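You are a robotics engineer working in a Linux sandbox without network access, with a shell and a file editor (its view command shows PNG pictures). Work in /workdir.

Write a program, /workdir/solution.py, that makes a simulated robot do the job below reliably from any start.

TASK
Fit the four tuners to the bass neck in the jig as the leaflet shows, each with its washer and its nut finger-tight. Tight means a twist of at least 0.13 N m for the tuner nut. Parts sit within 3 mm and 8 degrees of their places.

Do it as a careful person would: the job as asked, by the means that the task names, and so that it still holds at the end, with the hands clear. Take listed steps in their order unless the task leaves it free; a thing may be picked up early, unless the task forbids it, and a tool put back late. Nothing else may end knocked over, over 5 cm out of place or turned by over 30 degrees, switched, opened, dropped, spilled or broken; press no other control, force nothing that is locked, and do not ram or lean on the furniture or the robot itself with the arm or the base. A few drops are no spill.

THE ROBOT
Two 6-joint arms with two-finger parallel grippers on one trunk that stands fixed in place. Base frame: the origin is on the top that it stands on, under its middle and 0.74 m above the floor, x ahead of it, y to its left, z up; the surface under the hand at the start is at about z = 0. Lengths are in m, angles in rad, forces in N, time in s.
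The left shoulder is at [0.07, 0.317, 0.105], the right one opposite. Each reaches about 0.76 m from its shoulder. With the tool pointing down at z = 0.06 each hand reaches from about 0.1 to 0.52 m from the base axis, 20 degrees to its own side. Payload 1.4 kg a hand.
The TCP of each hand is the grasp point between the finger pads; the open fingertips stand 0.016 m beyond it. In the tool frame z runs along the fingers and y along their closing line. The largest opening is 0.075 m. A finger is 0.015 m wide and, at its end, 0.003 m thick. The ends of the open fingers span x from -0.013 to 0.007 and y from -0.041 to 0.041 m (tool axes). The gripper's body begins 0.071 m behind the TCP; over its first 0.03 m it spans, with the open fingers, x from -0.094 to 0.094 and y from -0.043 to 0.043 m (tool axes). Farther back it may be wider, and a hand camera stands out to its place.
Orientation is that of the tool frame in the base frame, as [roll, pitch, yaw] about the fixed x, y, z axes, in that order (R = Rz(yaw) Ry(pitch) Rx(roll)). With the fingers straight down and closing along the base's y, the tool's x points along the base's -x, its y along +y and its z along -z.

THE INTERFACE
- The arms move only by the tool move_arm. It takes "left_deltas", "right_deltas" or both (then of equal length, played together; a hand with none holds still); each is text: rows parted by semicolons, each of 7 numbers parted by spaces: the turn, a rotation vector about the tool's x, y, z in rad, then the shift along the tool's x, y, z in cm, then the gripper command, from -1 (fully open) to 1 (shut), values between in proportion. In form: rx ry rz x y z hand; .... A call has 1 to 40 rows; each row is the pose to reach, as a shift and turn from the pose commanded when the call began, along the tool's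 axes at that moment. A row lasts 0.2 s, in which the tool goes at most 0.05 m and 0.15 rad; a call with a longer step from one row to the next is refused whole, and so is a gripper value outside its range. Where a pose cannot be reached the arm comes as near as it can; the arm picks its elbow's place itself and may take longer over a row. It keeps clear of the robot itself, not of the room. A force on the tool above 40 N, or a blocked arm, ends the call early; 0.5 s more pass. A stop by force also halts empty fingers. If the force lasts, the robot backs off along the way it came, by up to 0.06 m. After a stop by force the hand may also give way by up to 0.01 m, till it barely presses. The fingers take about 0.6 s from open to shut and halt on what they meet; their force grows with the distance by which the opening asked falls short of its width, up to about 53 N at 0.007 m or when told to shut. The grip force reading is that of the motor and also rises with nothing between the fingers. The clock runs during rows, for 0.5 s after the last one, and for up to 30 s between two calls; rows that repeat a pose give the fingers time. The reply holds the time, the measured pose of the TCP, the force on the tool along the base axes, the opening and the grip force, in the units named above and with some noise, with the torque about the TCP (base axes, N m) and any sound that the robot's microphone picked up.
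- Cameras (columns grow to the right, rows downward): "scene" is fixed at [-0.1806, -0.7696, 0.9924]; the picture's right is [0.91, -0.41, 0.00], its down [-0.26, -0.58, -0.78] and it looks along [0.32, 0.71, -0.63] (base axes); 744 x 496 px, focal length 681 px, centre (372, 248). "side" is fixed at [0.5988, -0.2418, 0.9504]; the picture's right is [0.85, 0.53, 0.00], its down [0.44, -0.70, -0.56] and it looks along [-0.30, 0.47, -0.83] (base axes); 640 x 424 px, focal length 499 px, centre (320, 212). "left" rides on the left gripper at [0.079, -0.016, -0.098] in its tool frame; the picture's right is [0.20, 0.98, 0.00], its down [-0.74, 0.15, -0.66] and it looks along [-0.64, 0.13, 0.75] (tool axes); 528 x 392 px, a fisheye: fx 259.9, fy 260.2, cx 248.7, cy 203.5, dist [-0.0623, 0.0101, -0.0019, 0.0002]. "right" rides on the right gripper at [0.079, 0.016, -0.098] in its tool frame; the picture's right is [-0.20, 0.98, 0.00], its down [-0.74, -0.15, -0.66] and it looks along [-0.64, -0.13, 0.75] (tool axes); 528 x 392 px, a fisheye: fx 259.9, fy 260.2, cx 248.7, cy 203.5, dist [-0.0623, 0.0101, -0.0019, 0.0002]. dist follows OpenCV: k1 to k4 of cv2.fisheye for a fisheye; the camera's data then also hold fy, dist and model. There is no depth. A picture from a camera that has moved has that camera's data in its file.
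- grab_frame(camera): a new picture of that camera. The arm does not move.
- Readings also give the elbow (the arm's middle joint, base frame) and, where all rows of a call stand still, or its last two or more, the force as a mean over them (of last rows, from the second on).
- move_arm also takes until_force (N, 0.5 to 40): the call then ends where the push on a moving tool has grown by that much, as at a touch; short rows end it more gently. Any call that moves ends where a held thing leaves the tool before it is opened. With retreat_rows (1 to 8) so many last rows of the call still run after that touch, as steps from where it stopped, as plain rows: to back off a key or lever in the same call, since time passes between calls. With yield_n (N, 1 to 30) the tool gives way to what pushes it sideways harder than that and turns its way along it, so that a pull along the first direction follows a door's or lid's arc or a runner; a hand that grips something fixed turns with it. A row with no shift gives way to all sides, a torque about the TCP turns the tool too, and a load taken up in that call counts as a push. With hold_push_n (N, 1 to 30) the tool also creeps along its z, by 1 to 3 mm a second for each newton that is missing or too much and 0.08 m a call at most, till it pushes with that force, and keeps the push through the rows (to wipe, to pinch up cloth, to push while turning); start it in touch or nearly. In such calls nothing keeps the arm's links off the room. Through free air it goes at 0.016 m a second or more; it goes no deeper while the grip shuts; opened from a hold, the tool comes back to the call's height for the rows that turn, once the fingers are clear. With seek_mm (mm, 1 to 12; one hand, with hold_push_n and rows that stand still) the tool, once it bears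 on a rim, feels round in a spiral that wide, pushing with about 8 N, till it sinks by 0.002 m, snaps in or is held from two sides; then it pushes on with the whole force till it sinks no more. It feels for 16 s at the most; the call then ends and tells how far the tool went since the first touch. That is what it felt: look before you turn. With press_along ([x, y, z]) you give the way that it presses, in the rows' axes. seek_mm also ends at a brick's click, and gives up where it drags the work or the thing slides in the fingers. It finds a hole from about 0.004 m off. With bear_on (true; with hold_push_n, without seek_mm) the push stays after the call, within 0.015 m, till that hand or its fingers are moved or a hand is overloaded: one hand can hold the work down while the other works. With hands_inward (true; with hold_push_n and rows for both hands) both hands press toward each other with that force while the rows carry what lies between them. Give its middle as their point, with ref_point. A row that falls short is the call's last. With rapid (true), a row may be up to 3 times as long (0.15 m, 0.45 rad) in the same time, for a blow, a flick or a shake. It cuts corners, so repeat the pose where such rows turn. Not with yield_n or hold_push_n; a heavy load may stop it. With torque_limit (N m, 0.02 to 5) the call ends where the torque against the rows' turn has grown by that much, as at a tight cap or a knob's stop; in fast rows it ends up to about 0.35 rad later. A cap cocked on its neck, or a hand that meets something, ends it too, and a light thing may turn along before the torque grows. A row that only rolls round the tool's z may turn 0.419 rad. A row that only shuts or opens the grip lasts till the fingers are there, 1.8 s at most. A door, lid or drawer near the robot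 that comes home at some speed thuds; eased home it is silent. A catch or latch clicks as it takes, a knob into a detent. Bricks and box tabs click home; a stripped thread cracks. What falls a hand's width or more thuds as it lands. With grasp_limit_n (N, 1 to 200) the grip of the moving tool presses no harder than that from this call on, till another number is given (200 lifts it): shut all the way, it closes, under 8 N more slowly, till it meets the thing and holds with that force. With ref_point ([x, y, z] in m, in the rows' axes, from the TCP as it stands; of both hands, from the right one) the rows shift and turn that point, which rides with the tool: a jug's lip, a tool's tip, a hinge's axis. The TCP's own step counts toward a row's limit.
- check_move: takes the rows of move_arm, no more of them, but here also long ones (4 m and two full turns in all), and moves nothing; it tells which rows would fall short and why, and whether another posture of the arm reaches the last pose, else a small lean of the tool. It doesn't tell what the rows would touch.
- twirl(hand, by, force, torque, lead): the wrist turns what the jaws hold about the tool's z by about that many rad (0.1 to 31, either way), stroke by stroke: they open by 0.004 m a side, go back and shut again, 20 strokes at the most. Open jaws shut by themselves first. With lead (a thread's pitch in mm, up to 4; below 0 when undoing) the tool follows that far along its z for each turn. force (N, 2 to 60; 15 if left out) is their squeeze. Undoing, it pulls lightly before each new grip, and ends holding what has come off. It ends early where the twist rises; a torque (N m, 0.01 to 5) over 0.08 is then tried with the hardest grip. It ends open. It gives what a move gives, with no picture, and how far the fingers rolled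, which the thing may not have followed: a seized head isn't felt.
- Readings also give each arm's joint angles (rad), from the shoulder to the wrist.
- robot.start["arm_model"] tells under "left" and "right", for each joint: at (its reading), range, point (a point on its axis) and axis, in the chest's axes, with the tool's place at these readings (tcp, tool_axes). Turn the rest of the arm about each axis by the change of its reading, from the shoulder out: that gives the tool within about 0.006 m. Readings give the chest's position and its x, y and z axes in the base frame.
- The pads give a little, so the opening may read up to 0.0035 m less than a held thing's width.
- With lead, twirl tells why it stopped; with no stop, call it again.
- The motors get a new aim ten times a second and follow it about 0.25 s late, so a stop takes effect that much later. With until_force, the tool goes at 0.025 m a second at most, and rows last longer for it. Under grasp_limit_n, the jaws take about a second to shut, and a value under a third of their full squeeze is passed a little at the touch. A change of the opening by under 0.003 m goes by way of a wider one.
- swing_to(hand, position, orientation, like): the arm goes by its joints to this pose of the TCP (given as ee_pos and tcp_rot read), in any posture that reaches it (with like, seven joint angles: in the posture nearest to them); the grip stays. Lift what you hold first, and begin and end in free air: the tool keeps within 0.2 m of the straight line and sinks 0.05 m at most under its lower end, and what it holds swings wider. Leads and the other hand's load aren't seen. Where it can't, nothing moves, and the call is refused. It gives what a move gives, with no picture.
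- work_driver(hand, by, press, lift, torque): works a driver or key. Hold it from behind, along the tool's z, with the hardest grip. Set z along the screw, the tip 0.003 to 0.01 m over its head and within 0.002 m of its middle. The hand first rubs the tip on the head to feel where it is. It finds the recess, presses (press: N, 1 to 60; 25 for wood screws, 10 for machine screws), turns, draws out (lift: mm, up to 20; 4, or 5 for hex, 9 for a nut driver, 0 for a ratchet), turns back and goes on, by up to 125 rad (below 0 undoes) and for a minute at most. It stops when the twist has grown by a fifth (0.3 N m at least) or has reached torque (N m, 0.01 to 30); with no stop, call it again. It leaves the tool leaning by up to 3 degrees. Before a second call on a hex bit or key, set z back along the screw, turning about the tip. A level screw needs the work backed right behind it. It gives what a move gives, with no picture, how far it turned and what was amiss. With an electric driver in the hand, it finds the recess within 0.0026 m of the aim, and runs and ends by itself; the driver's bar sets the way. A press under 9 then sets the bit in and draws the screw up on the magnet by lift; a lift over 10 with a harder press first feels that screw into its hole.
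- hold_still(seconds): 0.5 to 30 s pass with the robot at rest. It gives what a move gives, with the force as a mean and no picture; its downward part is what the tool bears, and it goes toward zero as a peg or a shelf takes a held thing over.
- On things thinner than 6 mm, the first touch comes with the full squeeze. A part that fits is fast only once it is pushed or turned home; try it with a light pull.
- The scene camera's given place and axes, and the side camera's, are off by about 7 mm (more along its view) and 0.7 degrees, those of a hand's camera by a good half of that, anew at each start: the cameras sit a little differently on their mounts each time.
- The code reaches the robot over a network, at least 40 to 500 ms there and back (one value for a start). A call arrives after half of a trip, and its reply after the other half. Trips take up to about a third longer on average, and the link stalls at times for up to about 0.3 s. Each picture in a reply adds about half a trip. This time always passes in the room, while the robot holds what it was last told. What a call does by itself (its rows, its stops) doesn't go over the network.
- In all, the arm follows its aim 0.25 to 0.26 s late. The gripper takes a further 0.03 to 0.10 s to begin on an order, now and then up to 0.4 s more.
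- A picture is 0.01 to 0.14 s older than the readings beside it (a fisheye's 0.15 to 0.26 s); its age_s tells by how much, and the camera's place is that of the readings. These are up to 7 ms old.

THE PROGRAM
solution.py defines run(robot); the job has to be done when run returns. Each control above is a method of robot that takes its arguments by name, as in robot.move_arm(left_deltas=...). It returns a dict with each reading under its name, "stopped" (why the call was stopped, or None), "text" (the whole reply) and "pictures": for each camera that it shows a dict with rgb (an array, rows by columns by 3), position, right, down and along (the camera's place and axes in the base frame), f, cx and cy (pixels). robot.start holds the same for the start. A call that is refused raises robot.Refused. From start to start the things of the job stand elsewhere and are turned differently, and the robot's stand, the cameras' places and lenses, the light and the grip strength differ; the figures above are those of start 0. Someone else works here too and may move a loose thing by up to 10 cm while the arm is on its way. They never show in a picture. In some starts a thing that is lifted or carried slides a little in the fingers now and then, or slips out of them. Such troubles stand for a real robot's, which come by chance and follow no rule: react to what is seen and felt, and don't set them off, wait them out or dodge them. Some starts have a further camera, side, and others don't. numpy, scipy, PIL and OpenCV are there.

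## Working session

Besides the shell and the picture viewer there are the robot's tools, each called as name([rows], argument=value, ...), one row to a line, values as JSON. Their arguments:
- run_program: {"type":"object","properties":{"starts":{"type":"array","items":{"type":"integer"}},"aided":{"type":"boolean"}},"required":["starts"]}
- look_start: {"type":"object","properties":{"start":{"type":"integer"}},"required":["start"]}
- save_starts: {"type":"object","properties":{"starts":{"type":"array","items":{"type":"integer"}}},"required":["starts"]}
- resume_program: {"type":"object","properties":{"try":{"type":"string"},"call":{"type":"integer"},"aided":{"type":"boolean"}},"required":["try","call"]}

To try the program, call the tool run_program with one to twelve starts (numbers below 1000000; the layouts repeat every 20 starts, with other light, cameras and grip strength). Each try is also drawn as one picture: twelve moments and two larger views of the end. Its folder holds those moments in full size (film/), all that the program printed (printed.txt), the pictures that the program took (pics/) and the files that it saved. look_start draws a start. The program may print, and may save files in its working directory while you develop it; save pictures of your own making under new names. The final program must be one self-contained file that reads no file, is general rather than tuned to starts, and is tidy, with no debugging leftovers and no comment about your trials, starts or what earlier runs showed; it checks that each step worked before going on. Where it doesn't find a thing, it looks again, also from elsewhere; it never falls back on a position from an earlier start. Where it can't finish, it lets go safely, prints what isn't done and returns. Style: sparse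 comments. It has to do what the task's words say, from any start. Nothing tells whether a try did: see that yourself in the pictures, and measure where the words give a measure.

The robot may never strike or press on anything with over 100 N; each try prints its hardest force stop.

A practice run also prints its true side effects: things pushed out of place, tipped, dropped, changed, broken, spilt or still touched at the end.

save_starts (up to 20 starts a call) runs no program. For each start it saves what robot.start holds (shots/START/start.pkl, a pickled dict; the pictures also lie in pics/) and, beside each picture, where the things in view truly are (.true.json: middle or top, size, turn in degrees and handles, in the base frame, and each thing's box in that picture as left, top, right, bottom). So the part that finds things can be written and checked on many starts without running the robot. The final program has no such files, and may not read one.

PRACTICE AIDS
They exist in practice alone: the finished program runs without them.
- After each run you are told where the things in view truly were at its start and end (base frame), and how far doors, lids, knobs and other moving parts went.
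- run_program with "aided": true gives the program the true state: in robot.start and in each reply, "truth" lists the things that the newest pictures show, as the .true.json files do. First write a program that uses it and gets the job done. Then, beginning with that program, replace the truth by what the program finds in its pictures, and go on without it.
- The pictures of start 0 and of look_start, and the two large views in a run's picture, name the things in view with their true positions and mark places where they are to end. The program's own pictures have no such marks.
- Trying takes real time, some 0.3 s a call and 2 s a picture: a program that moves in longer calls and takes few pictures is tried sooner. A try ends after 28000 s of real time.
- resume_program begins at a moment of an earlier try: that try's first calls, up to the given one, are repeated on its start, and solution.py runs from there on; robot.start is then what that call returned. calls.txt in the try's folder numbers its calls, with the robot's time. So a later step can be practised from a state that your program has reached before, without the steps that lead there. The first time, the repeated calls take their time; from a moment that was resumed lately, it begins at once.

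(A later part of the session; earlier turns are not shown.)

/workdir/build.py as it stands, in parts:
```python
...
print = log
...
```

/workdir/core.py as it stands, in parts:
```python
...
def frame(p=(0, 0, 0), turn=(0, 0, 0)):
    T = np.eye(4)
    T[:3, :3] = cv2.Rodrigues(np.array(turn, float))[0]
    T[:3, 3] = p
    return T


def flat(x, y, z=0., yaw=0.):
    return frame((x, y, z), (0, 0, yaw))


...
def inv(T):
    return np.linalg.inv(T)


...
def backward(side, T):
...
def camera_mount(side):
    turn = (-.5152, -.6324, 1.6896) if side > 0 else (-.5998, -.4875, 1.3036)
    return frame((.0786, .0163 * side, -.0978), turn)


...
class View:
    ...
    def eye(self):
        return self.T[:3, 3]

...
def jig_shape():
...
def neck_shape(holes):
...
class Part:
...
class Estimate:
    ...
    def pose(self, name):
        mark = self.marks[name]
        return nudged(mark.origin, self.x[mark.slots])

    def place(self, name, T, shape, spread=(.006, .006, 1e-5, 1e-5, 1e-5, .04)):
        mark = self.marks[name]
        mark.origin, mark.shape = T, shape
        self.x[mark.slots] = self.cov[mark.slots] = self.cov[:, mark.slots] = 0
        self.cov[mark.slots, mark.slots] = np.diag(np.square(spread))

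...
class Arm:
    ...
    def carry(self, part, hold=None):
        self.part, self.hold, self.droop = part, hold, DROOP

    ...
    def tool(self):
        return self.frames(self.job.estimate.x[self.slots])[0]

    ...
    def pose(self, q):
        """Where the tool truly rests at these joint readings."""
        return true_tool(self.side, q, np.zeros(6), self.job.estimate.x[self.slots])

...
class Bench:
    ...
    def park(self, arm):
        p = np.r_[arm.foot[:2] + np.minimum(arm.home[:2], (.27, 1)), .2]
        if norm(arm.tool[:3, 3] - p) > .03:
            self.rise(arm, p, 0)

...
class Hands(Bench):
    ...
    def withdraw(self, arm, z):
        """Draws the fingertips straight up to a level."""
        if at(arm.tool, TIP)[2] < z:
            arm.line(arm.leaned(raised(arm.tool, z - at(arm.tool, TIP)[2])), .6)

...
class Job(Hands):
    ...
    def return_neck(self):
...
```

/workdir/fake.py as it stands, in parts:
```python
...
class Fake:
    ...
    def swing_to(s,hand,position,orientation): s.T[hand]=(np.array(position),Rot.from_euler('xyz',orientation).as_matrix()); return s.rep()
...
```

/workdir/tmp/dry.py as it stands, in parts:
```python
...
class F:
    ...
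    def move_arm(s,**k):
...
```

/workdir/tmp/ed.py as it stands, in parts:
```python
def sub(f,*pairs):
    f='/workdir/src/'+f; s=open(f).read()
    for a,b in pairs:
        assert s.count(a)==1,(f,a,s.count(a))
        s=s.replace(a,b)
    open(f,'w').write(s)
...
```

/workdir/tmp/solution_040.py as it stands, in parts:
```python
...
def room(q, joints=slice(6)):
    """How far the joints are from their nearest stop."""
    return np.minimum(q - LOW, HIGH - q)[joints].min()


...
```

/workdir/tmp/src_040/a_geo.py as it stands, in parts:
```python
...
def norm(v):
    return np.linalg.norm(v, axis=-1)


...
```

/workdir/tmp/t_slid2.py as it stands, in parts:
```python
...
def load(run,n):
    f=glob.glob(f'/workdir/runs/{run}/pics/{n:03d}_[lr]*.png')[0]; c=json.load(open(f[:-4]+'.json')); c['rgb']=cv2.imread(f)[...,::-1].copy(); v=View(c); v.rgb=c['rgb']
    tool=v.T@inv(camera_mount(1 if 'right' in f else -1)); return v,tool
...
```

```bash
cd /workdir && cat src/d_arm.py
```

```text
# ---------------------------------------------------------------- moving an arm

FRICTION = np.array([5, 10, 8, 6, 5, 6.5]) * MM
STIFFNESS = np.array([80, 80, 80, 30, 30, 30.])
DROOP = np.array([0, 2, 1.5, 0, 0, 0]) * MM
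SHAKE = np.array([5, 10, -10, 9, 3, 8]) * MM
OPEN, SPARE, TIP, CAMERA = .075, .012, np.array([0, 0, .016]), (.079, 0, -.098)
WALLS = .4  # this far to the side, strange ground is taken for a wall


class Stopped(Trouble):
    """The robot ended a move early."""


def paced(side, way, pace):
    """Rows of joint aims along the waypoints, easing in and out."""
    dense = np.vstack([np.linspace(a, b, 8, endpoint=False) for a, b in zip(way, way[1:])] + [way[-1]])
    poses = [forward(side, q) for q in dense]
    steps = np.array([gap(B, A) for A, B in zip(poses, poses[1:])])
    clock = np.r_[0, np.cumsum(np.maximum(norm(steps[:, :3]) / .04, norm(steps[:, 3:]) / .13) + 1e-9)] / pace
    n = int(clock[-1]) + 3
    speed = np.minimum(np.minimum(np.arange(1, n + 1), np.arange(n, 0, -1)), 2.5)
    times = np.cumsum(speed) / speed.sum() * clock[-1]
    return list(np.array([np.interp(times, clock, joint) for joint in dense.T]).T)


class Arm:
    def __init__(self, job, name):
        self.job, self.name = job, name
        self.side = 1 if name == 'right' else -1
        self.slots = slice(0, 30) if name == 'right' else slice(30, 60)
        self.q = None
        self.note(job.robot.start)
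        self.aim, self.opening, self.home = self.q.copy(), OPEN, self.reading[:3, 3] - root(self.side)
        self.offsets, self.adrift, self.hemmed = [], False, False
        self.carry(None)

    def carry(self, part, hold=None):
        self.part, self.hold, self.droop = part, hold, DROOP

    def note(self, reply):
        self.reading = frame(reply[self.name + '_ee_pos'],
                             Rotation.from_euler('xyz', reply[self.name + '_tcp_rot']).as_rotvec())
        q, self.q = self.q, backward(self.side, self.reading)
        if q is not None:
            self.job.estimate.moved(self, np.maximum(abs(self.q - q) - .002, 0))
        self.width = reply[self.name + '_width']
        self.force = np.array(reply.get(self.name + '_mean force', reply[self.name + '_force']))  # log
        self.twist = reply[self.name + '_torque'][2]

    def frames(self, error):
        tool = true_tool(self.side, self.q, self.aim - self.q, error)
        return tool, tool @ camera_mount(self.side) @ frame(error[:3], error[3:6])

    @property
    def tool(self):
        return self.frames(self.job.estimate.x[self.slots])[0]

    @property
    def foot(self):
        return root(self.side) + self.job.estimate.x[self.slots][BASE][:3]

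    def reach(self, points):
        return norm((points - self.foot)[..., :2])

    def pose(self, q):
        """Where the tool truly rests at these joint readings."""
        return true_tool(self.side, q, np.zeros(6), self.job.estimate.x[self.slots])

    def joints(self, T):
        aim = T
        for _ in range(3):
            aim = nudged(aim, gap(T, self.pose(backward(self.side, aim))))
        return backward(self.side, aim)

    def leaned(self, T, margin=.05):
        """The pose nearest to T that the wrist allows: leaned outward, and moved off the arm's foot."""
        reach = self.reach(T[:3, 3])
        x, y = (T[:3, 3] - self.foot)[:2] / reach
        for lean in np.arange(0, 1, .04):
            off = .3 * max(lean - .4, 0) * (reach < .22)
            q = self.joints(nudged(T, np.array([off * x, off * y, 0, lean * y, -lean * x, 0])))
            if room(q, slice(1, 4)) > margin:
                return self.pose(np.clip(q, LOW, HIGH))
        raise Trouble('a place is out of reach')

    def outward(self, p):
        return np.arctan2(*(p - self.foot)[1::-1])

    def aim_for(self, q, push=0):
        """The aim at which the joints rest at q while the tool bears its load and pushes with this force."""
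        T, force = forward(self.side, q), push + UP * (self.part.kind.weight if self.part else 0)
        rates = np.array([forward(self.side, q + step)[:3, 3] - T[:3, 3] for step in np.eye(6) * 1e-6]) * 1e6
        return q - self.droop + rates @ force / STIFFNESS

    def play(self, path, **options):
        for first in range(0, len(path), 40):
            rows, base = path[first:first + 40], inv(forward(self.side, self.aim))
            steps = [gap(base @ forward(self.side, q), np.eye(4)) for q in rows]
            text = ';'.join(' '.join(f'{x:.5f}' for x in (*s[3:], *100 * s[:3], 1 - 2 * self.opening / OPEN))
                            for s in steps)
            reply = self.job.call('move_arm', **{self.name + '_deltas': text}, **options)
            self.aim, self.hemmed = rows[-1], 'out of reach' in reply['text']
            if reply['stopped'] or self.hemmed:
                for arm in self.job.arms:
                    arm.aim, arm.adrift = arm.q.copy(), True
                log([line[:150] for line in reply['text'].split('\n') if 'reach' in line], self.force)
                raise Stopped(f"the {self.name} arm stopped: {reply['stopped'] or 'out of reach'}")
        return reply

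    def anchor(self):
        """Sets the robot's own aim anew, which an early stop has left uncertain."""
        if self.adrift:
            T, self.adrift, self.droop = forward(self.side, self.aim), False, DROOP
            self.job.call('swing_to', hand=self.name, position=T[:3, 3].tolist(), like=np.insert(self.q, 2, 0).tolist(),
                          orientation=Rotation.from_matrix(T[:3, :3]).as_euler('xyz').tolist())

    def grip(self, opening):
        self.opening = opening
        self.play([self.aim])

    def follow(self, *legs, pace=1., push=0, **options):
        """Goes through the poses of each leg; the aims lead the joints by their friction."""
        q, path = self.q, [self.aim]
        for poses in legs:
            way = [q] + [self.joints(T) for T in poses]
            if min(map(room, way[1:])) < min(room(q), 0) - .02:
                raise Trouble('a place is out of reach')
            if abs(way[-1] - q).max() > .002 or np.any(push):
                aims = [self.aim_for(b, push) + FRICTION * np.tanh((b - a) / .004) for a, b in zip(way, way[1:])]
                path += paced(self.side, path[-1:] + aims, pace)
            q = way[-1]
        self.play(path[1:] + path[-1:], **options)

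    def straight(self, T, start=None):
        start = self.tool if start is None else start
        twist = gap(T, start)
        n = int(max(norm(twist[:3]) / .015, norm(twist[3:]) / .05)) + 1
        return [nudged(start, twist * (i + 1) / n) for i in range(n)]

    def line(self, T, pace=.4, push=0):
        self.follow(self.straight(T), pace=pace, push=push)

    def miss(self, T, point=TIP):
        return at(self.tool, point) - at(T, point)

    def shake(self, aim, size=1., rows=12):
        """A fading tremble about an aim, which frees the joints from their friction."""
        tremble = [aim + SHAKE * size * s * (-1) ** i for i, s in enumerate(np.linspace(2, .3, rows))]
        self.play(paced(self.side, [self.aim, aim], .4)[1:-1] + tremble + [aim] * 2)

    def settle(self, T, within=.001, point=TIP, tries=3):
        for _ in range(tries):
            goal = self.joints(T)
            self.shake(self.aim_for(goal))
            self.droop = self.droop + .4 * np.clip(self.q - goal, -.01, .01)
            log(' settle', self.miss(T, point) / MM, self.droop / MM)
            if norm(self.miss(T, point) * [1, 1, .6]) < within:
                return
        self.adrift |= norm(self.miss(T, point)) > .003

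    def take(self, picture):
        view = View(picture)
        seen = view.T @ inv(camera_mount(self.side))
        self.offsets.append(self.reading[:3, 3] - seen[:3, 3])
        self.q = backward(self.side, frame(np.median(self.offsets, 0)) @ seen)
        view.T = self.frames(self.job.estimate.x[self.slots])[1]
        return view

    @property
    def holds(self):
        return self.part is not None and self.width > .45 * self.part.kind.width

    @property
    def dangles(self):
        """Whether a tuner has slid until only the thin end of its post is left between the fingers."""
        return self.part.kind is Tuner and self.width < .011

    def hull(self, T):
        """The outermost points of the hand, its camera and the wrist."""
        wrist = at(T, -TCP)
        corners = at(T, [(-.094, -.043, -.071), (-.094, .043, -.071), (0, -.06, -.07), (0, .06, -.07), (.11, 0, -.09)])
        return np.r_[corners, at(flat(*wrist, self.outward(wrist)), [(.085, -.03, 0), (.085, .03, 0)])]

    def cramped(self, T):
        """Whether the hand would come too near the robot itself, or the elbow too near the wall."""
        camera, hull, across, q = at(T, CAMERA), self.hull(T), self.job.other(self).foot, backward(self.side, T)
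        trunk = (self.foot + across) / 2 - (.06, 0, 0)
        beside = self.foot + (.12, .06 + (.02 + UPPER * np.sin(q[1])) * np.sin(self.side * q[0]), 0)
        return (self.reach(at(T, -TCP)) < .148 or (self.reach(camera) < .095 and camera[2] < .2)
                or (q[1] < 0 and beside[1] > WALLS and self.job.strangeness(beside[None])[0] > 0)
                or (T[2, 3] < .08 and norm((hull - trunk)[:, :2]).min() < .085)
                or (self.side * (across[1] - hull[:, 1])).min() < .06)

    def solids(self):
        return [at(self.tool, solid) for solid in hand_solids(self.width)]
```

```bash
cd /workdir && export OMP_NUM_THREADS=1 OPENBLAS_NUM_THREADS=1; ls runs/040_start116 | head; ls runs/040_start116/pics | tail -30 | tr '\n' ' '; python - <<'EOF'
import pickle,glob
f=sorted(glob.glob('shots/*/start.pkl'))[0]
s=pickle.load(open(f,'rb'))
for j in s['arm_model']['left']['joints'] if 'joints' in s['arm_model']['left'] else [s['arm_model']['left']]:
    print(j)
EOF
cat tmp/pics.py
```

```text
calls.txt
film
film.png
pics
printed.txt
solution.py
293_right.json 293_right.png 295_right.json 295_right.png 297_right.json 297_right.png 300_right.json 300_right.png 304_right.json 304_right.png 307_right.json 307_right.png 309_right.json 309_right.png 311_right.json 311_right.png 314_right.json 314_right.png 318_right.json 318_right.png 321_right.json 321_right.png 323_right.json 323_right.png 325_right.json 325_right.png 328_right.json 328_right.png 330_right.json 330_right.png {'at': [-1.02625, 0.02845, 0.0, 1.82404, 1.28491, 1.57638, -1.02276], 'range': [[-2.58309, 3.01942], [-1.53589, 2.05949], [0.0, 0.0], [0.03491, 3.05433], [-1.53589, 1.53589], [0.03491, 3.10669], [-2.05949, 2.05949]], 'point': [[0.06, 0.3, -0.0409], [0.0704, 0.3171, 0.0], [0.0704, 0.3171, 0.0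], [0.0743, 0.3235, 0.2639], [0.2048, 0.5391, 0.2534], [0.2254, 0.5731, 0.1796], [0.2049, 0.5396, 0.1441]], 'axis': [[0.0, 0.0, -1.0], [-0.8553, 0.5181, 0.0], [0.0, 0.0, 0.0], [-0.8553, 0.5181, 0.0], [-0.8553, 0.5181, 0.0], [0.5181, 0.8553, 0.0041], [0.0027, -0.0064, 1.0]], 'slides': [False, False, False, False, False, False, False], 'tcp': [0.1605, 0.5403, 0.0133], 'tool_axes': [[-1.0, -0.0034, 0.0027], [-0.0033, 1.0, 0.0064], [-0.0027, 0.0064, -1.0]]}
import sys,glob,os,cv2,numpy as np
run=sys.argv[1]; ims=[]
for n in sys.argv[2].split(','):
    f=glob.glob(f'/workdir/runs/{run}/pics/{int(n):03d}_[lr]*.png')[0]; im=cv2.imread(f)[60:360,110:410]; im=cv2.resize(im,None,fx=1.2,fy=1.2,interpolation=cv2.INTER_CUBIC); cv2.putText(im,n,(4,24),0,.8,(0,255,255),2); ims.append(im)
while len(ims)%5: ims.append(ims[0]*0)
cv2.imwrite('/workdir/v/a.png',np.vstack([np.hstack(ims[i:i+5]) for i in range(0,len(ims),5)]))
```

```bash
cd /workdir && cat > solution.py <<'EOF'
def run(robot):
    def show(tag, r):
        print(tag, [l for l in r['text'].split('\n') if l.startswith('left') and any(k in l for k in ('ee_pos', 'rot', 'joint ang', 'reach', 'force:', 'torque'))])
    r = robot.start
    show('start', r)
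    r = robot.move_arm(left_deltas='0 0 0 0 0 0 1;0 0 0 0 0 0 1')
    show('still', r)
    r = robot.swing_to(hand='left', position=list(r['left_ee_pos']), orientation=list(r['left_tcp_rot']), like=list(r['left_joint angles']))
    show('anchored', r)
    r = robot.move_arm(left_deltas='0 0 0 0 0 -0.5 1;0 0 0 0 0 -1 1')
    show('up', r)
    r = robot.move_arm(left_deltas='0 0 0 0 0 0.5 1;0 0 0 0 0 1 1')
    show('down', r)
EOF
```

```text
(no output)
```

resume_program(try="040_start116", call=289)

```text
start 116: the program crashed; ended at 669 s after 2 calls; force stops 0; side effects: bass neck is still touched; picture: runs/042_start116/film.png
truly, at the start (base frame, m): bass neck middle [0.473, -0.016, 0.016], turned -89.0 degrees; bass tuner middle [0.376, 0.358, 0.027], turned -88.0 degrees; tuner washer middle [0.338, 0.075, 0.016], turned 90.0 degrees; bass tuner middle [0.352, 0.273, 0.027], turned -88.0 degrees; tuner washer middle [0.338, 0.035, 0.016], turned 90.0 degrees; bass tuner middle [0.305, 0.148, 0.027], turned -156.0 degrees; tuner washer middle [0.338, -0.005, 0.016], turned 90.0 degrees; bass tuner middle [0.535, 0.319, 0.027], turned 25.0 degrees; tuner washer middle [0.338, -0.045, 0.016], turned 90.0 degrees; tuner nut middle [0.296, -0.034, 0.004], turned 172.0 degrees; tuner nut middle [0.272, 0.387, 0.004], turned 148.0 degrees; tuner nut middle [0.344, -0.093, 0.004], turned -166.0 degrees; tuner nut middle [0.216, -0.015, 0.004], turned 96.0 degrees; scrap tray middle [0.392, -0.395, 0.016], turned -90.0 degrees; blown tube middle [0.247, -0.405, 0.052], turned -90.0 degrees; tube rest middle [0.247, -0.405, 0.01], turned -90.0 degrees
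truly, at the end (base frame, m): bass neck middle [0.376, 0.004, 0.075], turned -90.0 degrees; bass tuner middle [0.213, -0.207, 0.039], turned 90.0 degrees; tuner washer middle [0.338, 0.075, 0.016], turned 90.0 degrees; bass tuner middle [0.302, -0.138, 0.039], turned -90.0 degrees; tuner washer middle [0.338, 0.035, 0.016], turned 90.0 degrees; bass tuner middle [0.213, -0.149, 0.039], turned 90.0 degrees; tuner washer middle [0.338, -0.005, 0.016], turned 90.0 degrees; bass tuner middle [0.301, -0.197, 0.04], turned -93.0 degrees; tuner washer middle [0.338, -0.045, 0.016], turned 90.0 degrees; tuner nut middle [0.177, -0.054, 0.004], turned -153.0 degrees; tuner nut middle [0.272, 0.387, 0.004], turned 148.0 degrees; tuner nut middle [0.344, -0.093, 0.004], turned -166.0 degrees; tuner nut middle [0.177, 0.007, 0.004], turned 148.0 degrees; peg board middle [0.357, 0.015, 0.01], turned -90.0 degrees; blown tube middle [0.247, -0.405, 0.052], turned -90.0 degrees; bass neck leaflet middle [0.643, 0.009, 0.133], turned -89.0 degrees
start ['left_ee_pos: [0.3656, 0.0009, 0.08]', 'left_tcp_rot: [3.012, -0.096, 1.611]', 'left_force: [0.8, -1.1, -3.3]', 'left_torque: [-0.26, -0.17, -0.01]', 'left_grip_force: 52.2', 'left_joint angles: [0.897, 0.798, 0.0, 0.915, 1.429, 1.731, -0.639]', 'left hand out of reach, approached as far as the arm can: row 3 (row 3: joint 4 at its end (1 is at the shoulder); short by 0.004 m and 0.035 rad)']
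still ['left_ee_pos: [0.3656, 0.001, 0.0799]', 'left_tcp_rot: [3.014, -0.096, 1.611]', 'left_force: [0.8, -1.1, -3.8]', 'left_mean force: [0.91, -0.9, -3.22]', 'left_torque: [-0.28, -0.13, 0.03]', 'left_grip_force: 52.1', 'left_joint angles: [0.897, 0.798, 0.0, 0.915, 1.429, 1.731, -0.639]']
Traceback (most recent call last):
  File "solution.py", line 8, in run
    r = robot.swing_to(hand='left', position=list(r['left_ee_pos']), orientation=list(r['left_tcp_rot']), like=list(r['left_joint angles']))
Refused: it found no way there; nothing moved
```

```bash
cd /workdir && cp tmp/solution_040.py solution.py && export OMP_NUM_THREADS=1 OPENBLAS_NUM_THREADS=1 && python tmp/pics.py 040_start116 $(ls runs/040_start116/pics | grep right.png | cut -c1-3 | awk '$1+0>=228' | awk 'NR%3==1' | head -15 | tr '\n' ',' | sed 's/,$//')
```

```text
(no output)
```

View /workdir/v/a.png

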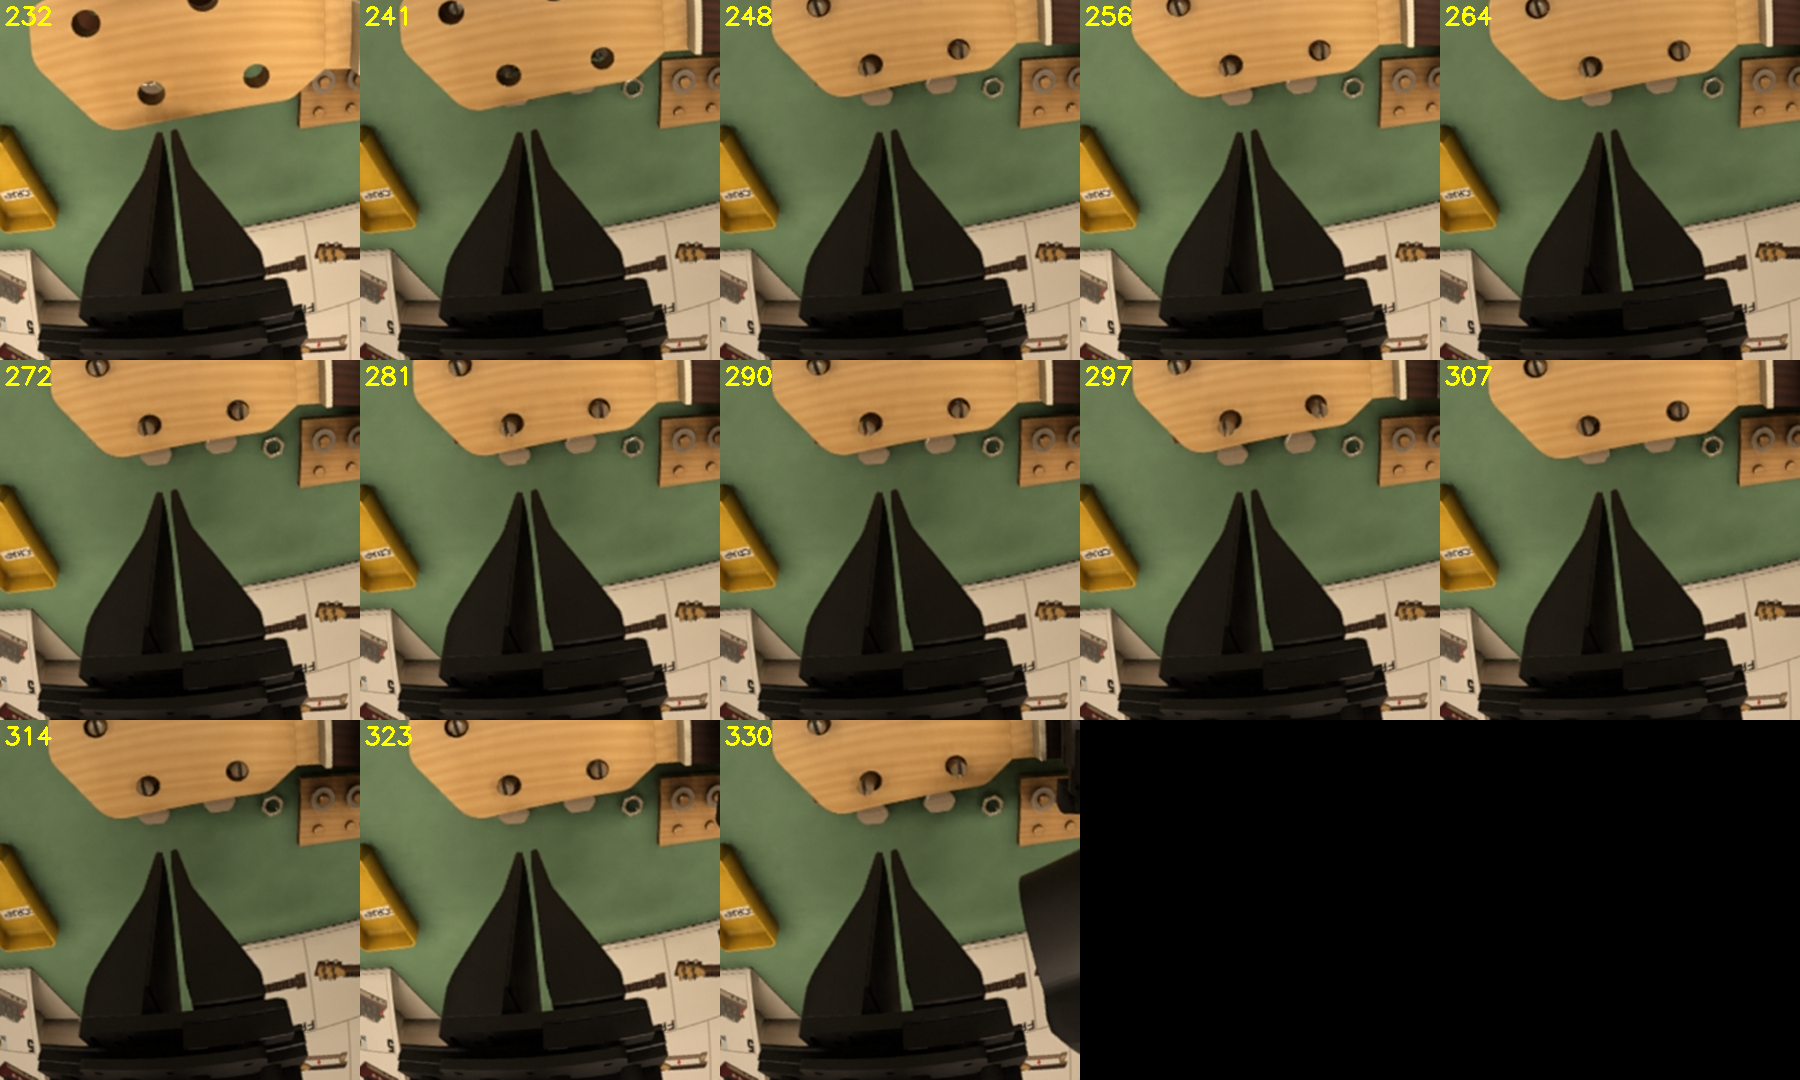

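```bash
cd /workdir && grep -n "^LOW\|^HIGH\|LOW, HIGH =" -A2 src/a_geo.py; grep -n "def room" -A4 src/a_geo.py; grep -n "def call" -A22 src/e_bench.py; grep -n "def park" -A22 src/e_bench.py; cat > solution.py <<'EOF'
import numpy as np
from scipy.spatial.transform import Rotation as R
def run(robot):
    def show(tag, r):
        print(tag, [l for l in r['text'].split('\n') if l.startswith('left') and any(k in l for k in ('ee_pos', 'rot', 'joint ang', 'reach', 'left_force:', 'torque'))])
    r = robot.start
    def lean(r, a):
        M = R.from_euler('xyz', r['left_tcp_rot']).as_matrix()
        o = np.array(r['left_ee_pos'])[:2] - [.06, .3]; o /= np.linalg.norm(o)
        v = M.T @ np.array([o[1], -o[0], 0]) * a
        row = ' '.join(f'{x:.4f}' for x in v) + ' 0 0 0 1'
        return robot.move_arm(left_deltas=';'.join([row] * 3))
    for a in (-.02, .04, .04, .04, .04):
        r = lean(r, a)
        show(f'lean {a}', r)
    try:
        r = robot.swing_to(hand='left', position=list(r['left_ee_pos']), orientation=list(r['left_tcp_rot']), like=list(r['left_joint angles']))
        show('anchored', r)
    except robot.Refused as e:
        print('refused', e)
    for a in (-.04, -.04, -.04, -.04, -.04, -.04):
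        r = lean(r, a)
        show(f'lean {a}', r)
EOF
```

```text
108:LOW = np.array([-2.583, -1.536, .45, -1.536, .035, -2.059])
109:HIGH = np.array([3.019, 2.059, 3.054, 1.536, 3.107, 2.059])
110-
111-
138:def room(q, joints=slice(6)):
139-    """How far the joints are from their nearest stop."""
140-    return np.minimum(q - LOW, HIGH - q)[joints].min()
141-
142-
33:    def call(self, name, **arguments):
34-        try:
35-            reply = getattr(self.robot, name)(**arguments)
36-        except self.robot.Refused as refusal:
37-            raise Trouble(f'a move was refused: {refusal}') from None
38-        for arm in self.arms:
39-            arm.note(reply)
40-            if arm.part:
41-                arm.part.T = arm.tool @ arm.hold
42-        return reply
43-
44-    def whim(self):
45-        """A little chance in each choice, so that what went wrong is not tried the same way again."""
46-        return self.fickle * self.estimate.random.random()
47-
48-    def picture(self, arm):
49-        return arm.take(self.robot.grab_frame(camera=arm.name)['pictures'][arm.name])
50-
51-    def look(self, arm, view=None, seed=None):
52-        view = (view or self.picture(arm)).without(arm.solids())
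53-        masked = view.without(self.solids())
54-        before = arm.tool  # log
55-        view.agreed = self.estimate.update(arm, masked, seed=seed)
163:    def park(self, arm):
164-        p = np.r_[arm.foot[:2] + np.minimum(arm.home[:2], (.27, 1)), .2]
165-        if norm(arm.tool[:3, 3] - p) > .03:
166-            self.rise(arm, p, 0)
167-
168-    def find_jig(self, arm, places):
169-        """Looks from one place after another until the arm's camera is fitted to the jig."""
170-        for x, y in places:
171-            p = np.array([x, y, .17])
172-            self.rise(arm, p, arm.outward(p) / 2)
173-            view = self.picture(arm)
174-            self.estimate.update(arm, view, fingers=True)
175-            T, score = search([view.without(arm.solids())], 'jig', .012)
176-            log(arm.name, 'jig', T[:2, 3] / MM, round(score, 2))
177-            if score < .35:
178-                continue
179-            if self.estimate.marks['jig'].origin is None:
180-                self.estimate.place('jig', T, jig_shape(), [1e-5] * 6)
181-            view = self.look(arm, view, seed=T)
182-            if 'jig' in view.agreed:
183-                return view
184-        raise Trouble('the jig is not to be seen')
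185-
```

resume_program(try="040_start116", call=289)

```text
start 116: the program ran to its end; ended at 683 s after 12 calls; force stops 0; side effects: bass neck is still touched; picture: runs/043_start116/film.png
truly, at the start (base frame, m): bass neck middle [0.473, -0.016, 0.016], turned -89.0 degrees; bass tuner middle [0.376, 0.358, 0.027], turned -88.0 degrees; tuner washer middle [0.338, 0.075, 0.016], turned 90.0 degrees; bass tuner middle [0.352, 0.273, 0.027], turned -88.0 degrees; tuner washer middle [0.338, 0.035, 0.016], turned 90.0 degrees; bass tuner middle [0.305, 0.148, 0.027], turned -156.0 degrees; tuner washer middle [0.338, -0.005, 0.016], turned 90.0 degrees; bass tuner middle [0.535, 0.319, 0.027], turned 25.0 degrees; tuner washer middle [0.338, -0.045, 0.016], turned 90.0 degrees; tuner nut middle [0.296, -0.034, 0.004], turned 172.0 degrees; tuner nut middle [0.272, 0.387, 0.004], turned 148.0 degrees; tuner nut middle [0.344, -0.093, 0.004], turned -166.0 degrees; tuner nut middle [0.216, -0.015, 0.004], turned 96.0 degrees; scrap tray middle [0.392, -0.395, 0.016], turned -90.0 degrees; blown tube middle [0.247, -0.405, 0.052], turned -90.0 degrees; tube rest middle [0.247, -0.405, 0.01], turned -90.0 degrees
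truly, at the end (base frame, m): bass neck middle [0.364, 0.017, 0.062], turned -90.0 degrees; bass tuner middle [0.213, -0.207, 0.039], turned 90.0 degrees; tuner washer middle [0.338, 0.075, 0.016], turned 90.0 degrees; bass tuner middle [0.302, -0.138, 0.039], turned -90.0 degrees; tuner washer middle [0.338, 0.035, 0.016], turned 90.0 degrees; bass tuner middle [0.213, -0.149, 0.039], turned 90.0 degrees; tuner washer middle [0.338, -0.005, 0.016], turned 90.0 degrees; bass tuner middle [0.301, -0.197, 0.04], turned -93.0 degrees; tuner washer middle [0.338, -0.045, 0.016], turned 90.0 degrees; tuner nut middle [0.177, -0.054, 0.004], turned -153.0 degrees; tuner nut middle [0.272, 0.387, 0.004], turned 148.0 degrees; tuner nut middle [0.344, -0.093, 0.004], turned -166.0 degrees; tuner nut middle [0.177, 0.007, 0.004], turned 148.0 degrees; peg board middle [0.357, 0.015, 0.01], turned -90.0 degrees; blown tube middle [0.247, -0.405, 0.052], turned -90.0 degrees; tube rest middle [0.247, -0.405, 0.01], turned -90.0 degrees
t_tcp_rot: [3.047, -0.156, 1.604]', 'left_force: [2.6, -4.7, -2.8]', 'left_torque: [-0.1, -0.01, -0.01]', 'left_joint angles: [0.899, 0.773, 0.0, 1.005, 1.429, 1.738, -0.641]']
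lean 0.04 ['left_ee_pos: [0.3532, 0.0191, 0.0748]', 'left_tcp_rot: [3.023, -0.133, 1.608]', 'left_force: [3.4, -3.4, -2.5]', 'left_torque: [-0.06, 0.02, 0.0]', 'left_joint angles: [0.899, 0.719, 0.0, 1.082, 1.377, 1.745, -0.641]']
lean 0.04 ['left_ee_pos: [0.3531, 0.0192, 0.0742]', 'left_tcp_rot: [3.0, -0.104, 1.611]', 'left_force: [1.6, -2.7, -3.2]', 'left_torque: [-0.04, 0.01, 0.01]', 'left_joint angles: [0.899, 0.677, 0.0, 1.148, 1.318, 1.747, -0.639]']
lean 0.04 ['left_ee_pos: [0.3523, 0.0204, 0.074]', 'left_tcp_rot: [2.969, -0.077, 1.611]', 'left_force: [2.1, -2.7, -2.8]', 'left_torque: [-0.03, 0.05, 0.02]', 'left_joint angles: [0.902, 0.627, 0.0, 1.229, 1.246, 1.756, -0.637]']
anchored ['left_ee_pos: [0.3509, 0.0178, 0.0712]', 'left_tcp_rot: [2.981, -0.064, 1.611]', 'left_force: [-0.9, 1.7, -3.2]', 'left_torque: [0.02, -0.02, -0.04]', 'left_joint angles: [0.902, 0.627, 0.0, 1.234, 1.237, 1.738, -0.637]']
lean -0.04 ['left_ee_pos: [0.3511, 0.0174, 0.0659]', 'left_tcp_rot: [3.005, -0.093, 1.608]', 'left_force: [-1.2, 2.5, -4.2]', 'left_torque: [-0.07, -0.02, -0.01]', 'left_joint angles: [0.902, 0.67, 0.0, 1.189, 1.276, 1.737, -0.639]']
lean -0.04 ['left_ee_pos: [0.3509, 0.0164, 0.0663]', 'left_tcp_rot: [3.033, -0.115, 1.606]', 'left_force: [-2.0, 2.5, -4.8]', 'left_torque: [-0.08, -0.03, 0.0]', 'left_joint angles: [0.901, 0.714, 0.0, 1.119, 1.339, 1.726, -0.641]']
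lean -0.04 ['left_ee_pos: [0.3516, 0.0166, 0.066]', 'left_tcp_rot: [3.056, -0.141, 1.604]', 'left_force: [-3.1, 2.3, -4.0]', 'left_torque: [-0.06, -0.03, 0.02]', 'left_joint angles: [0.897, 0.756, 0.0, 1.052, 1.395, 1.723, -0.641]']
lean -0.04 ['left_ee_pos: [0.3538, 0.0138, 0.0656]', 'left_tcp_rot: [3.065, -0.152, 1.602]', 'left_force: [-2.0, 3.2, -5.2]', 'left_torque: [-0.08, -0.05, 0.0]', 'left_joint angles: [0.897, 0.791, 0.0, 0.997, 1.429, 1.723, -0.642]']
lean -0.04 ['left_ee_pos: [0.3539, 0.0137, 0.0656]', 'left_tcp_rot: [3.065, -0.152, 1.602]', 'left_force: [-3.1, 3.0, -4.8]', 'left_torque: [-0.09, -0.08, -0.05]', 'left_joint angles: [0.897, 0.791, 0.0, 0.997, 1.429, 1.723, -0.642]']
lean -0.04 ['left_ee_pos: [0.354, 0.0137, 0.0656]', 'left_tcp_rot: [3.065, -0.15, 1.602]', 'left_force: [-2.2, 3.1, -4.6]', 'left_torque: [-0.1, -0.05, 0.02]', 'left_joint angles: [0.897, 0.791, 0.0, 0.995, 1.429, 1.723, -0.642]']
```

```bash
cd /workdir && cp tmp/solution_040.py solution.py && ls -d runs/04[1-9]* && cat runs/043_start116/printed.txt
```

```text
runs/041_start116
runs/042_start116
runs/043_start116
lean -0.02 ['left_ee_pos: [0.3645, 0.0045, 0.0767]', 'left_tcp_rot: [3.019, -0.113, 1.607]', 'left_force: [-2.8, 5.0, -5.1]', 'left_torque: [-0.31, -0.18, -0.05]', 'left_joint angles: [0.897, 0.799, 0.0, 0.93, 1.431, 1.737, -0.642]']
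lean 0.04 ['left_ee_pos: [0.3548, 0.0164, 0.071]', 'left_tcp_rot: [3.047, -0.156, 1.604]', 'left_force: [2.6, -4.7, -2.8]', 'left_torque: [-0.1, -0.01, -0.01]', 'left_joint angles: [0.899, 0.773, 0.0, 1.005, 1.429, 1.738, -0.641]']
lean 0.04 ['left_ee_pos: [0.3532, 0.0191, 0.0748]', 'left_tcp_rot: [3.023, -0.133, 1.608]', 'left_force: [3.4, -3.4, -2.5]', 'left_torque: [-0.06, 0.02, 0.0]', 'left_joint angles: [0.899, 0.719, 0.0, 1.082, 1.377, 1.745, -0.641]']
lean 0.04 ['left_ee_pos: [0.3531, 0.0192, 0.0742]', 'left_tcp_rot: [3.0, -0.104, 1.611]', 'left_force: [1.6, -2.7, -3.2]', 'left_torque: [-0.04, 0.01, 0.01]', 'left_joint angles: [0.899, 0.677, 0.0, 1.148, 1.318, 1.747, -0.639]']
lean 0.04 ['left_ee_pos: [0.3523, 0.0204, 0.074]', 'left_tcp_rot: [2.969, -0.077, 1.611]', 'left_force: [2.1, -2.7, -2.8]', 'left_torque: [-0.03, 0.05, 0.02]', 'left_joint angles: [0.902, 0.627, 0.0, 1.229, 1.246, 1.756, -0.637]']
anchored ['left_ee_pos: [0.3509, 0.0178, 0.0712]', 'left_tcp_rot: [2.981, -0.064, 1.611]', 'left_force: [-0.9, 1.7, -3.2]', 'left_torque: [0.02, -0.02, -0.04]', 'left_joint angles: [0.902, 0.627, 0.0, 1.234, 1.237, 1.738, -0.637]']
lean -0.04 ['left_ee_pos: [0.3511, 0.0174, 0.0659]', 'left_tcp_rot: [3.005, -0.093, 1.608]', 'left_force: [-1.2, 2.5, -4.2]', 'left_torque: [-0.07, -0.02, -0.01]', 'left_joint angles: [0.902, 0.67, 0.0, 1.189, 1.276, 1.737, -0.639]']
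lean -0.04 ['left_ee_pos: [0.3509, 0.0164, 0.0663]', 'left_tcp_rot: [3.033, -0.115, 1.606]', 'left_force: [-2.0, 2.5, -4.8]', 'left_torque: [-0.08, -0.03, 0.0]', 'left_joint angles: [0.901, 0.714, 0.0, 1.119, 1.339, 1.726, -0.641]']
lean -0.04 ['left_ee_pos: [0.3516, 0.0166, 0.066]', 'left_tcp_rot: [3.056, -0.141, 1.604]', 'left_force: [-3.1, 2.3, -4.0]', 'left_torque: [-0.06, -0.03, 0.02]', 'left_joint angles: [0.897, 0.756, 0.0, 1.052, 1.395, 1.723, -0.641]']
lean -0.04 ['left_ee_pos: [0.3538, 0.0138, 0.0656]', 'left_tcp_rot: [3.065, -0.152, 1.602]', 'left_force: [-2.0, 3.2, -5.2]', 'left_torque: [-0.08, -0.05, 0.0]', 'left_joint angles: [0.897, 0.791, 0.0, 0.997, 1.429, 1.723, -0.642]']
lean -0.04 ['left_ee_pos: [0.3539, 0.0137, 0.0656]', 'left_tcp_rot: [3.065, -0.152, 1.602]', 'left_force: [-3.1, 3.0, -4.8]', 'left_torque: [-0.09, -0.08, -0.05]', 'left_joint angles: [0.897, 0.791, 0.0, 0.997, 1.429, 1.723, -0.642]']
lean -0.04 ['left_ee_pos: [0.354, 0.0137, 0.0656]', 'left_tcp_rot: [3.065, -0.15, 1.602]', 'left_force: [-2.2, 3.1, -4.6]', 'left_torque: [-0.1, -0.05, 0.02]', 'left_joint angles: [0.897, 0.791, 0.0, 0.995, 1.429, 1.723, -0.642]']
```

```bash
cd /workdir && export OMP_NUM_THREADS=1 OPENBLAS_NUM_THREADS=1; sed -n 100,137p src/a_geo.py; python build.py >/dev/null; cp tmp/solution_040.py solution.py; python - <<'EOF'
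import json,glob,numpy as np
from core import *
for run in sorted(glob.glob('runs/040_start*')):
    out=[]
    for name,side in (('left',-1),('right',1)):
        qs=[]
        for f in sorted(glob.glob(f'{run}/pics/*_{name}.json')):
            d=json.load(open(f))
            T=np.eye(4); T[:3,:3]=np.array([d['right'],d['down'],d['along']]).T; T[:3,3]=d['position']
            qs.append(backward(side,T@inv(camera_mount(side)))[3])
        out.append(np.round(np.sort(qs)[::-1][[0,1,2,5,10,20]],3))
    print(run[-3:],*out)
EOF
```

```text
    """Tool pose with the fingers down; the hand camera looks along the heading."""
    return flat(*p, heading) @ frame(turn=(0, -pitch, 0)) @ FLIP


# ---------------------------------------------------------------- arm model

UPPER, FORE, WRIST = .264, np.array([.245, 0, .06]), .074
TCP = np.array([.044, 0, .1663])
LOW = np.array([-2.583, -1.536, .45, -1.536, .035, -2.059])
HIGH = np.array([3.019, 2.059, 3.054, 1.536, 3.107, 2.059])


def root(side):
    return np.array([.06, -.3 * side, .105])


def forward(side, q, stretch=(0, 0)):
    a, b = q[1], q[1] + q[2] - np.pi / 2
    T = flat(*root(side), side * q[0]) @ flat(.02, 0)
    T = T @ frame((UPPER + stretch[0]) * np.array([np.sin(a), 0, np.cos(a)]), (0, b, 0))
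    T = T @ frame(FORE + [stretch[1], 0, 0], (0, q[3] - np.pi / 2, 0))
    T = T @ frame((0, 0, -WRIST), (side * (np.pi / 2 - q[4]), 0, 0))
    return T @ flat(0, 0, 0, -side * q[5]) @ FLIP @ frame(TCP)


def backward(side, T):
    w = at(T, -TCP) - root(side)
    yaw = np.arctan2(w[1], w[0])
    M = flat(0, 0, 0, -yaw) @ T @ FLIP
    pitch, lean, roll = np.arctan2(M[0, 2], M[2, 2]), -np.arcsin(M[1, 2]), np.arctan2(M[1, 0], M[1, 1])
    r, z = norm(w[:2]) - .02 + WRIST * np.sin(pitch), w[2] + WRIST * np.cos(pitch)
    fore = norm(FORE)
    bend = np.arccos(np.clip((r * r + z * z - UPPER ** 2 - fore ** 2) / (2 * UPPER * fore), -1, 1))
    q1 = np.arctan2(r, z) - np.arctan2(fore * np.sin(bend), UPPER + fore * np.cos(bend))
    q2 = bend + np.arctan2(FORE[2], FORE[0])
    return np.array([side * yaw, q1, q2, pitch + np.pi - q1 - q2, np.pi / 2 - side * lean, -side * roll])


111 [1.475 1.464 1.46  1.427 1.17  1.042] [1.481 1.48  1.477 1.463 1.441 1.44 ]
112 [1.476 1.471 1.466 1.46  1.44  1.202] [1.49  1.487 1.482 1.458 1.445 1.409]
114 [1.48  1.479 1.463 1.412 1.165 0.918] [1.483 1.483 1.483 1.438 1.403 1.4  ]
115 [1.493 1.49  1.483 1.459 1.427 1.088] [1.493 1.491 1.491 1.474 1.464 1.464]
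116 [1.441 1.439 1.437 1.377 1.095 0.955] [1.488 1.484 1.478 1.455 1.442 1.442]
117 [1.482 1.477 1.465 1.428 1.232 1.092] [1.488 1.468 1.455 1.436 1.422 1.37 ]
118 [1.483 1.472 1.467 1.428 1.202 1.033] [1.483 1.483 1.481 1.47  1.431 1.422]
119 [1.485 1.484 1.471 1.459 1.348 1.189] [1.493 1.482 1.473 1.468 1.434 1.433]
120 [1.479 1.472 1.454 1.437 1.302 1.242] [1.48  1.48  1.462 1.446 1.445 1.389]
124 [1.478 1.47  1.469 1.448 1.332 1.135] [1.49  1.486 1.485 1.474 1.449 1.44 ]
128 [1.482 1.475 1.475 1.464 1.331 1.164] [1.494 1.486 1.465 1.434 1.424 1.386]
130 [1.479 1.468 1.449 1.443 1.324 1.112] [1.493 1.487 1.473 1.46  1.458 1.448]
```

```bash
cd /workdir && export OMP_NUM_THREADS=1 OPENBLAS_NUM_THREADS=1; python - <<'EOF'
import sys; sys.path.insert(0,'tmp')
from ed import sub
sub('d_arm.py',
 ("self.offsets, self.adrift, self.hemmed = [], False, False", "self.offsets, self.adrift, self.hemmed, self.reserve = [], False, False, 0"),
 ("if room(q, slice(1, 4)) > margin:", "if room(q, slice(1, 4)) > margin + self.reserve:"),
 ("""            if reply['stopped'] or self.hemmed:
""", """            if 'joint 4 at its end' in reply['text']:
                self.reserve = min(self.reserve + .08, .16)
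            if reply['stopped'] or self.hemmed:
"""))
EOF
python build.py >/dev/null; python build.py final; python tmp/lint.py; diff tmp/solution_040.py solution.py; nproc
for r in runs/040_start*; do echo $r $(stat -c %y $r/solution.py | cut -c12-19) $(stat -c %y $r/film.png | cut -c12-19) $(stat -c %y $(ls $r/pics/*.png | head -1) | cut -c12-19) $(wc -l < $r/calls.txt) $(ls $r/pics/*.png | wc -l); done; grep -l "out of reach" runs/0[23]*/printed.txt | wc -l; grep -h "joint . at its end" -o runs/*/printed.txt | sort | uniq -c; grep -n "leaned(" src/*.py | cut -c1-170
```

```text
undefined set()
attrs ['Refused', 'add', 'append', 'argmax', 'as_euler', 'as_matrix', 'as_rotvec', 'astype', 'default_rng', 'get', 'grab_frame', 'items', 'join', 'multivariate_normal', 'pop', 'ravel', 'remove', 'reshape', 'solve', 'sort', 'split', 'tolist', 'transpose', 'values']
unused ['_', 'brown', 'rose', 'run', 'words']
undefined set()
attrs ['Refused', 'add', 'append', 'argmax', 'as_euler', 'as_matrix', 'as_rotvec', 'astype', 'default_rng', 'get', 'grab_frame', 'items', 'join', 'multivariate_normal', 'pop', 'ravel', 'remove', 'reshape', 'solve', 'sort', 'tolist', 'transpose', 'values']
unused ['_', 'brown', 'rose', 'run']
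2098 lines; longest 129
800c800
<         self.offsets, self.adrift, self.hemmed = [], False, False
---
>         self.offsets, self.adrift, self.hemmed, self.reserve = [], False, False, 0
847c847
<             if room(q, slice(1, 4)) > margin:
---
>             if room(q, slice(1, 4)) > margin + self.reserve:
867a868,869
>             if 'joint 4 at its end' in reply['text']:
>                 self.reserve = min(self.reserve + .08, .16)
1
runs/040_start111 13:52:35 00:00:00 00:00:00 563 102
runs/040_start112 13:53:05 00:00:00 00:00:00 596 117
runs/040_start114 13:53:08 00:00:00 00:00:00 519 92
runs/040_start115 13:53:03 00:00:00 00:00:00 640 125
runs/040_start116 13:52:36 00:00:00 00:00:00 332 92
runs/040_start117 13:52:33 00:00:00 00:00:00 540 100
runs/040_start118 13:53:05 00:00:00 00:00:00 614 109
runs/040_start119 13:52:34 00:00:00 00:00:00 572 107
runs/040_start120 13:52:08 00:00:00 00:00:00 494 90
runs/040_start124 13:52:10 00:00:00 00:00:00 672 103
runs/040_start128 13:52:10 00:00:00 00:00:00 641 121
runs/040_start130 13:52:09 00:00:00 00:00:00 628 115
5
      5 joint 4 at its end
src/d_arm.py:76:    def leaned(self, T, margin=.05):
src/e_bench.py:161:        arm.follow([arm.leaned(raised(start, max(0, min(level, p[2]) - start[2, 3])))], [arm.leaned(down(p, heading))])
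src/e_bench.py:238:            arm.follow([arm.leaned(raised(arm.tool, .21 - arm.tool[2, 3]))])
src/f_hands.py:64:            ends = [arm.leaned(raised(P, max(level - P[2, 3], -bool(arm.part)))) for P in (start, T)]
src/f_hands.py:218:            arm.line(arm.leaned(raised(arm.tool, z - at(arm.tool, TIP)[2])), .6)
src/f_hands.py:226:            arm.line(arm.leaned(flat(*way * .08 / max(norm(way), .08)) @ arm.tool))
src/f_hands.py:394:                T = arm.leaned(flat(*place[:2], z, way + turn) @ down((.01, 0, 0)))
src/g_job.py:285:            arm.line(arm.leaned(T @ inv(arm.hold), 0), .3)
```

```bash
cd /workdir && cp solution.py tmp/solution_044.py && cat >> solution.py <<'EOF'


def run(robot):
    job = Job(robot)
    job.estimate.place('jig', flat(.257, -.173), jig_shape(), [1e-5] * 6)
    job.estimate.place('neck', flat(.473, -.193), neck_shape(True), [1e-5] * 6)
    arm = job.left
    job.right.opening, arm.opening = .004, 0
    T = flat(.372, -.173, .055)
    goal = frame(arm.tool[:3, 3] - arm.pose(arm.q + [0, 0, 0, .12, 0, 0])[:3, 3]) @ arm.pose(arm.q + [0, 0, 0, .12, 0, 0])
    arm.carry(Part(Neck, T), inv(goal) @ T)
    arm.part.T, arm.adrift = arm.tool @ arm.hold, True
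    for _ in range(5):
        try:
            job.return_neck()
            job.withdraw(arm, .09)
            job.park(arm)
            print('returned', arm.reserve, arm.q.round(3))
            break
        except Trouble as trouble:
            print(trouble, arm.reserve, arm.q.round(3), arm.tool[:3, 3].round(3))
EOF
```

```text
(no output)
```

resume_program(try="040_start116", call=289)

```text
start 116: the program ran to its end; ended at 686 s after 8 calls; force stops 0; side effects: none; picture: runs/044_start116/film.png
truly, at the start (base frame, m): bass neck middle [0.473, -0.016, 0.016], turned -89.0 degrees; bass tuner middle [0.376, 0.358, 0.027], turned -88.0 degrees; tuner washer middle [0.338, 0.075, 0.016], turned 90.0 degrees; bass tuner middle [0.352, 0.273, 0.027], turned -88.0 degrees; tuner washer middle [0.338, 0.035, 0.016], turned 90.0 degrees; bass tuner middle [0.305, 0.148, 0.027], turned -156.0 degrees; tuner washer middle [0.338, -0.005, 0.016], turned 90.0 degrees; bass tuner middle [0.535, 0.319, 0.027], turned 25.0 degrees; tuner washer middle [0.338, -0.045, 0.016], turned 90.0 degrees; tuner nut middle [0.296, -0.034, 0.004], turned 172.0 degrees; tuner nut middle [0.272, 0.387, 0.004], turned 148.0 degrees; tuner nut middle [0.344, -0.093, 0.004], turned -166.0 degrees; tuner nut middle [0.216, -0.015, 0.004], turned 96.0 degrees; scrap tray middle [0.392, -0.395, 0.016], turned -90.0 degrees; blown tube middle [0.247, -0.405, 0.052], turned -90.0 degrees; tube rest middle [0.247, -0.405, 0.01], turned -90.0 degrees
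truly, at the end (base frame, m): bass neck middle [0.455, 0.005, 0.016], turned -91.0 degrees; bass tuner middle [0.213, -0.207, 0.039], turned 90.0 degrees; tuner washer middle [0.338, 0.075, 0.016], turned 90.0 degrees; bass tuner middle [0.302, -0.138, 0.039], turned -90.0 degrees; tuner washer middle [0.338, 0.035, 0.016], turned 90.0 degrees; bass tuner middle [0.213, -0.149, 0.039], turned 90.0 degrees; tuner washer middle [0.338, -0.005, 0.016], turned 90.0 degrees; bass tuner middle [0.301, -0.197, 0.04], turned -93.0 degrees; tuner washer middle [0.338, -0.045, 0.016], turned 90.0 degrees; tuner nut middle [0.177, -0.054, 0.004], turned -153.0 degrees; tuner nut middle [0.272, 0.387, 0.004], turned 148.0 degrees; tuner nut middle [0.344, -0.093, 0.004], turned -166.0 degrees; tuner nut middle [0.177, 0.007, 0.004], turned 148.0 degrees; peg board middle [0.357, 0.015, 0.01], turned -90.0 degrees; blown tube middle [0.247, -0.405, 0.052], turned -90.0 degrees; tube rest middle [0.247, -0.405, 0.01], turned -90.0 degrees
the left arm stopped: out of reach 0.08 [ 0.899  0.801  0.911  1.434  1.736 -0.636] [0.365 0.003 0.074]
returned 0.08 [0.751 0.38  1.064 1.375 1.548 0.756]
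```

```bash
cd /workdir && cp tmp/solution_044.py solution.py && cat runs/044_start116/printed.txt
```

```text
the left arm stopped: out of reach 0.08 [ 0.899  0.801  0.911  1.434  1.736 -0.636] [0.365 0.003 0.074]
returned 0.08 [0.751 0.38  1.064 1.375 1.548 0.756]
```

```bash
cd /workdir && cmp solution.py tmp/solution_044.py && tail -6 solution.py && rm -rf tmp/src_045 && cp -r src tmp/src_045
```

```text
def run(robot):
    job = Job(robot)
    job.wake()
    job.work()
```

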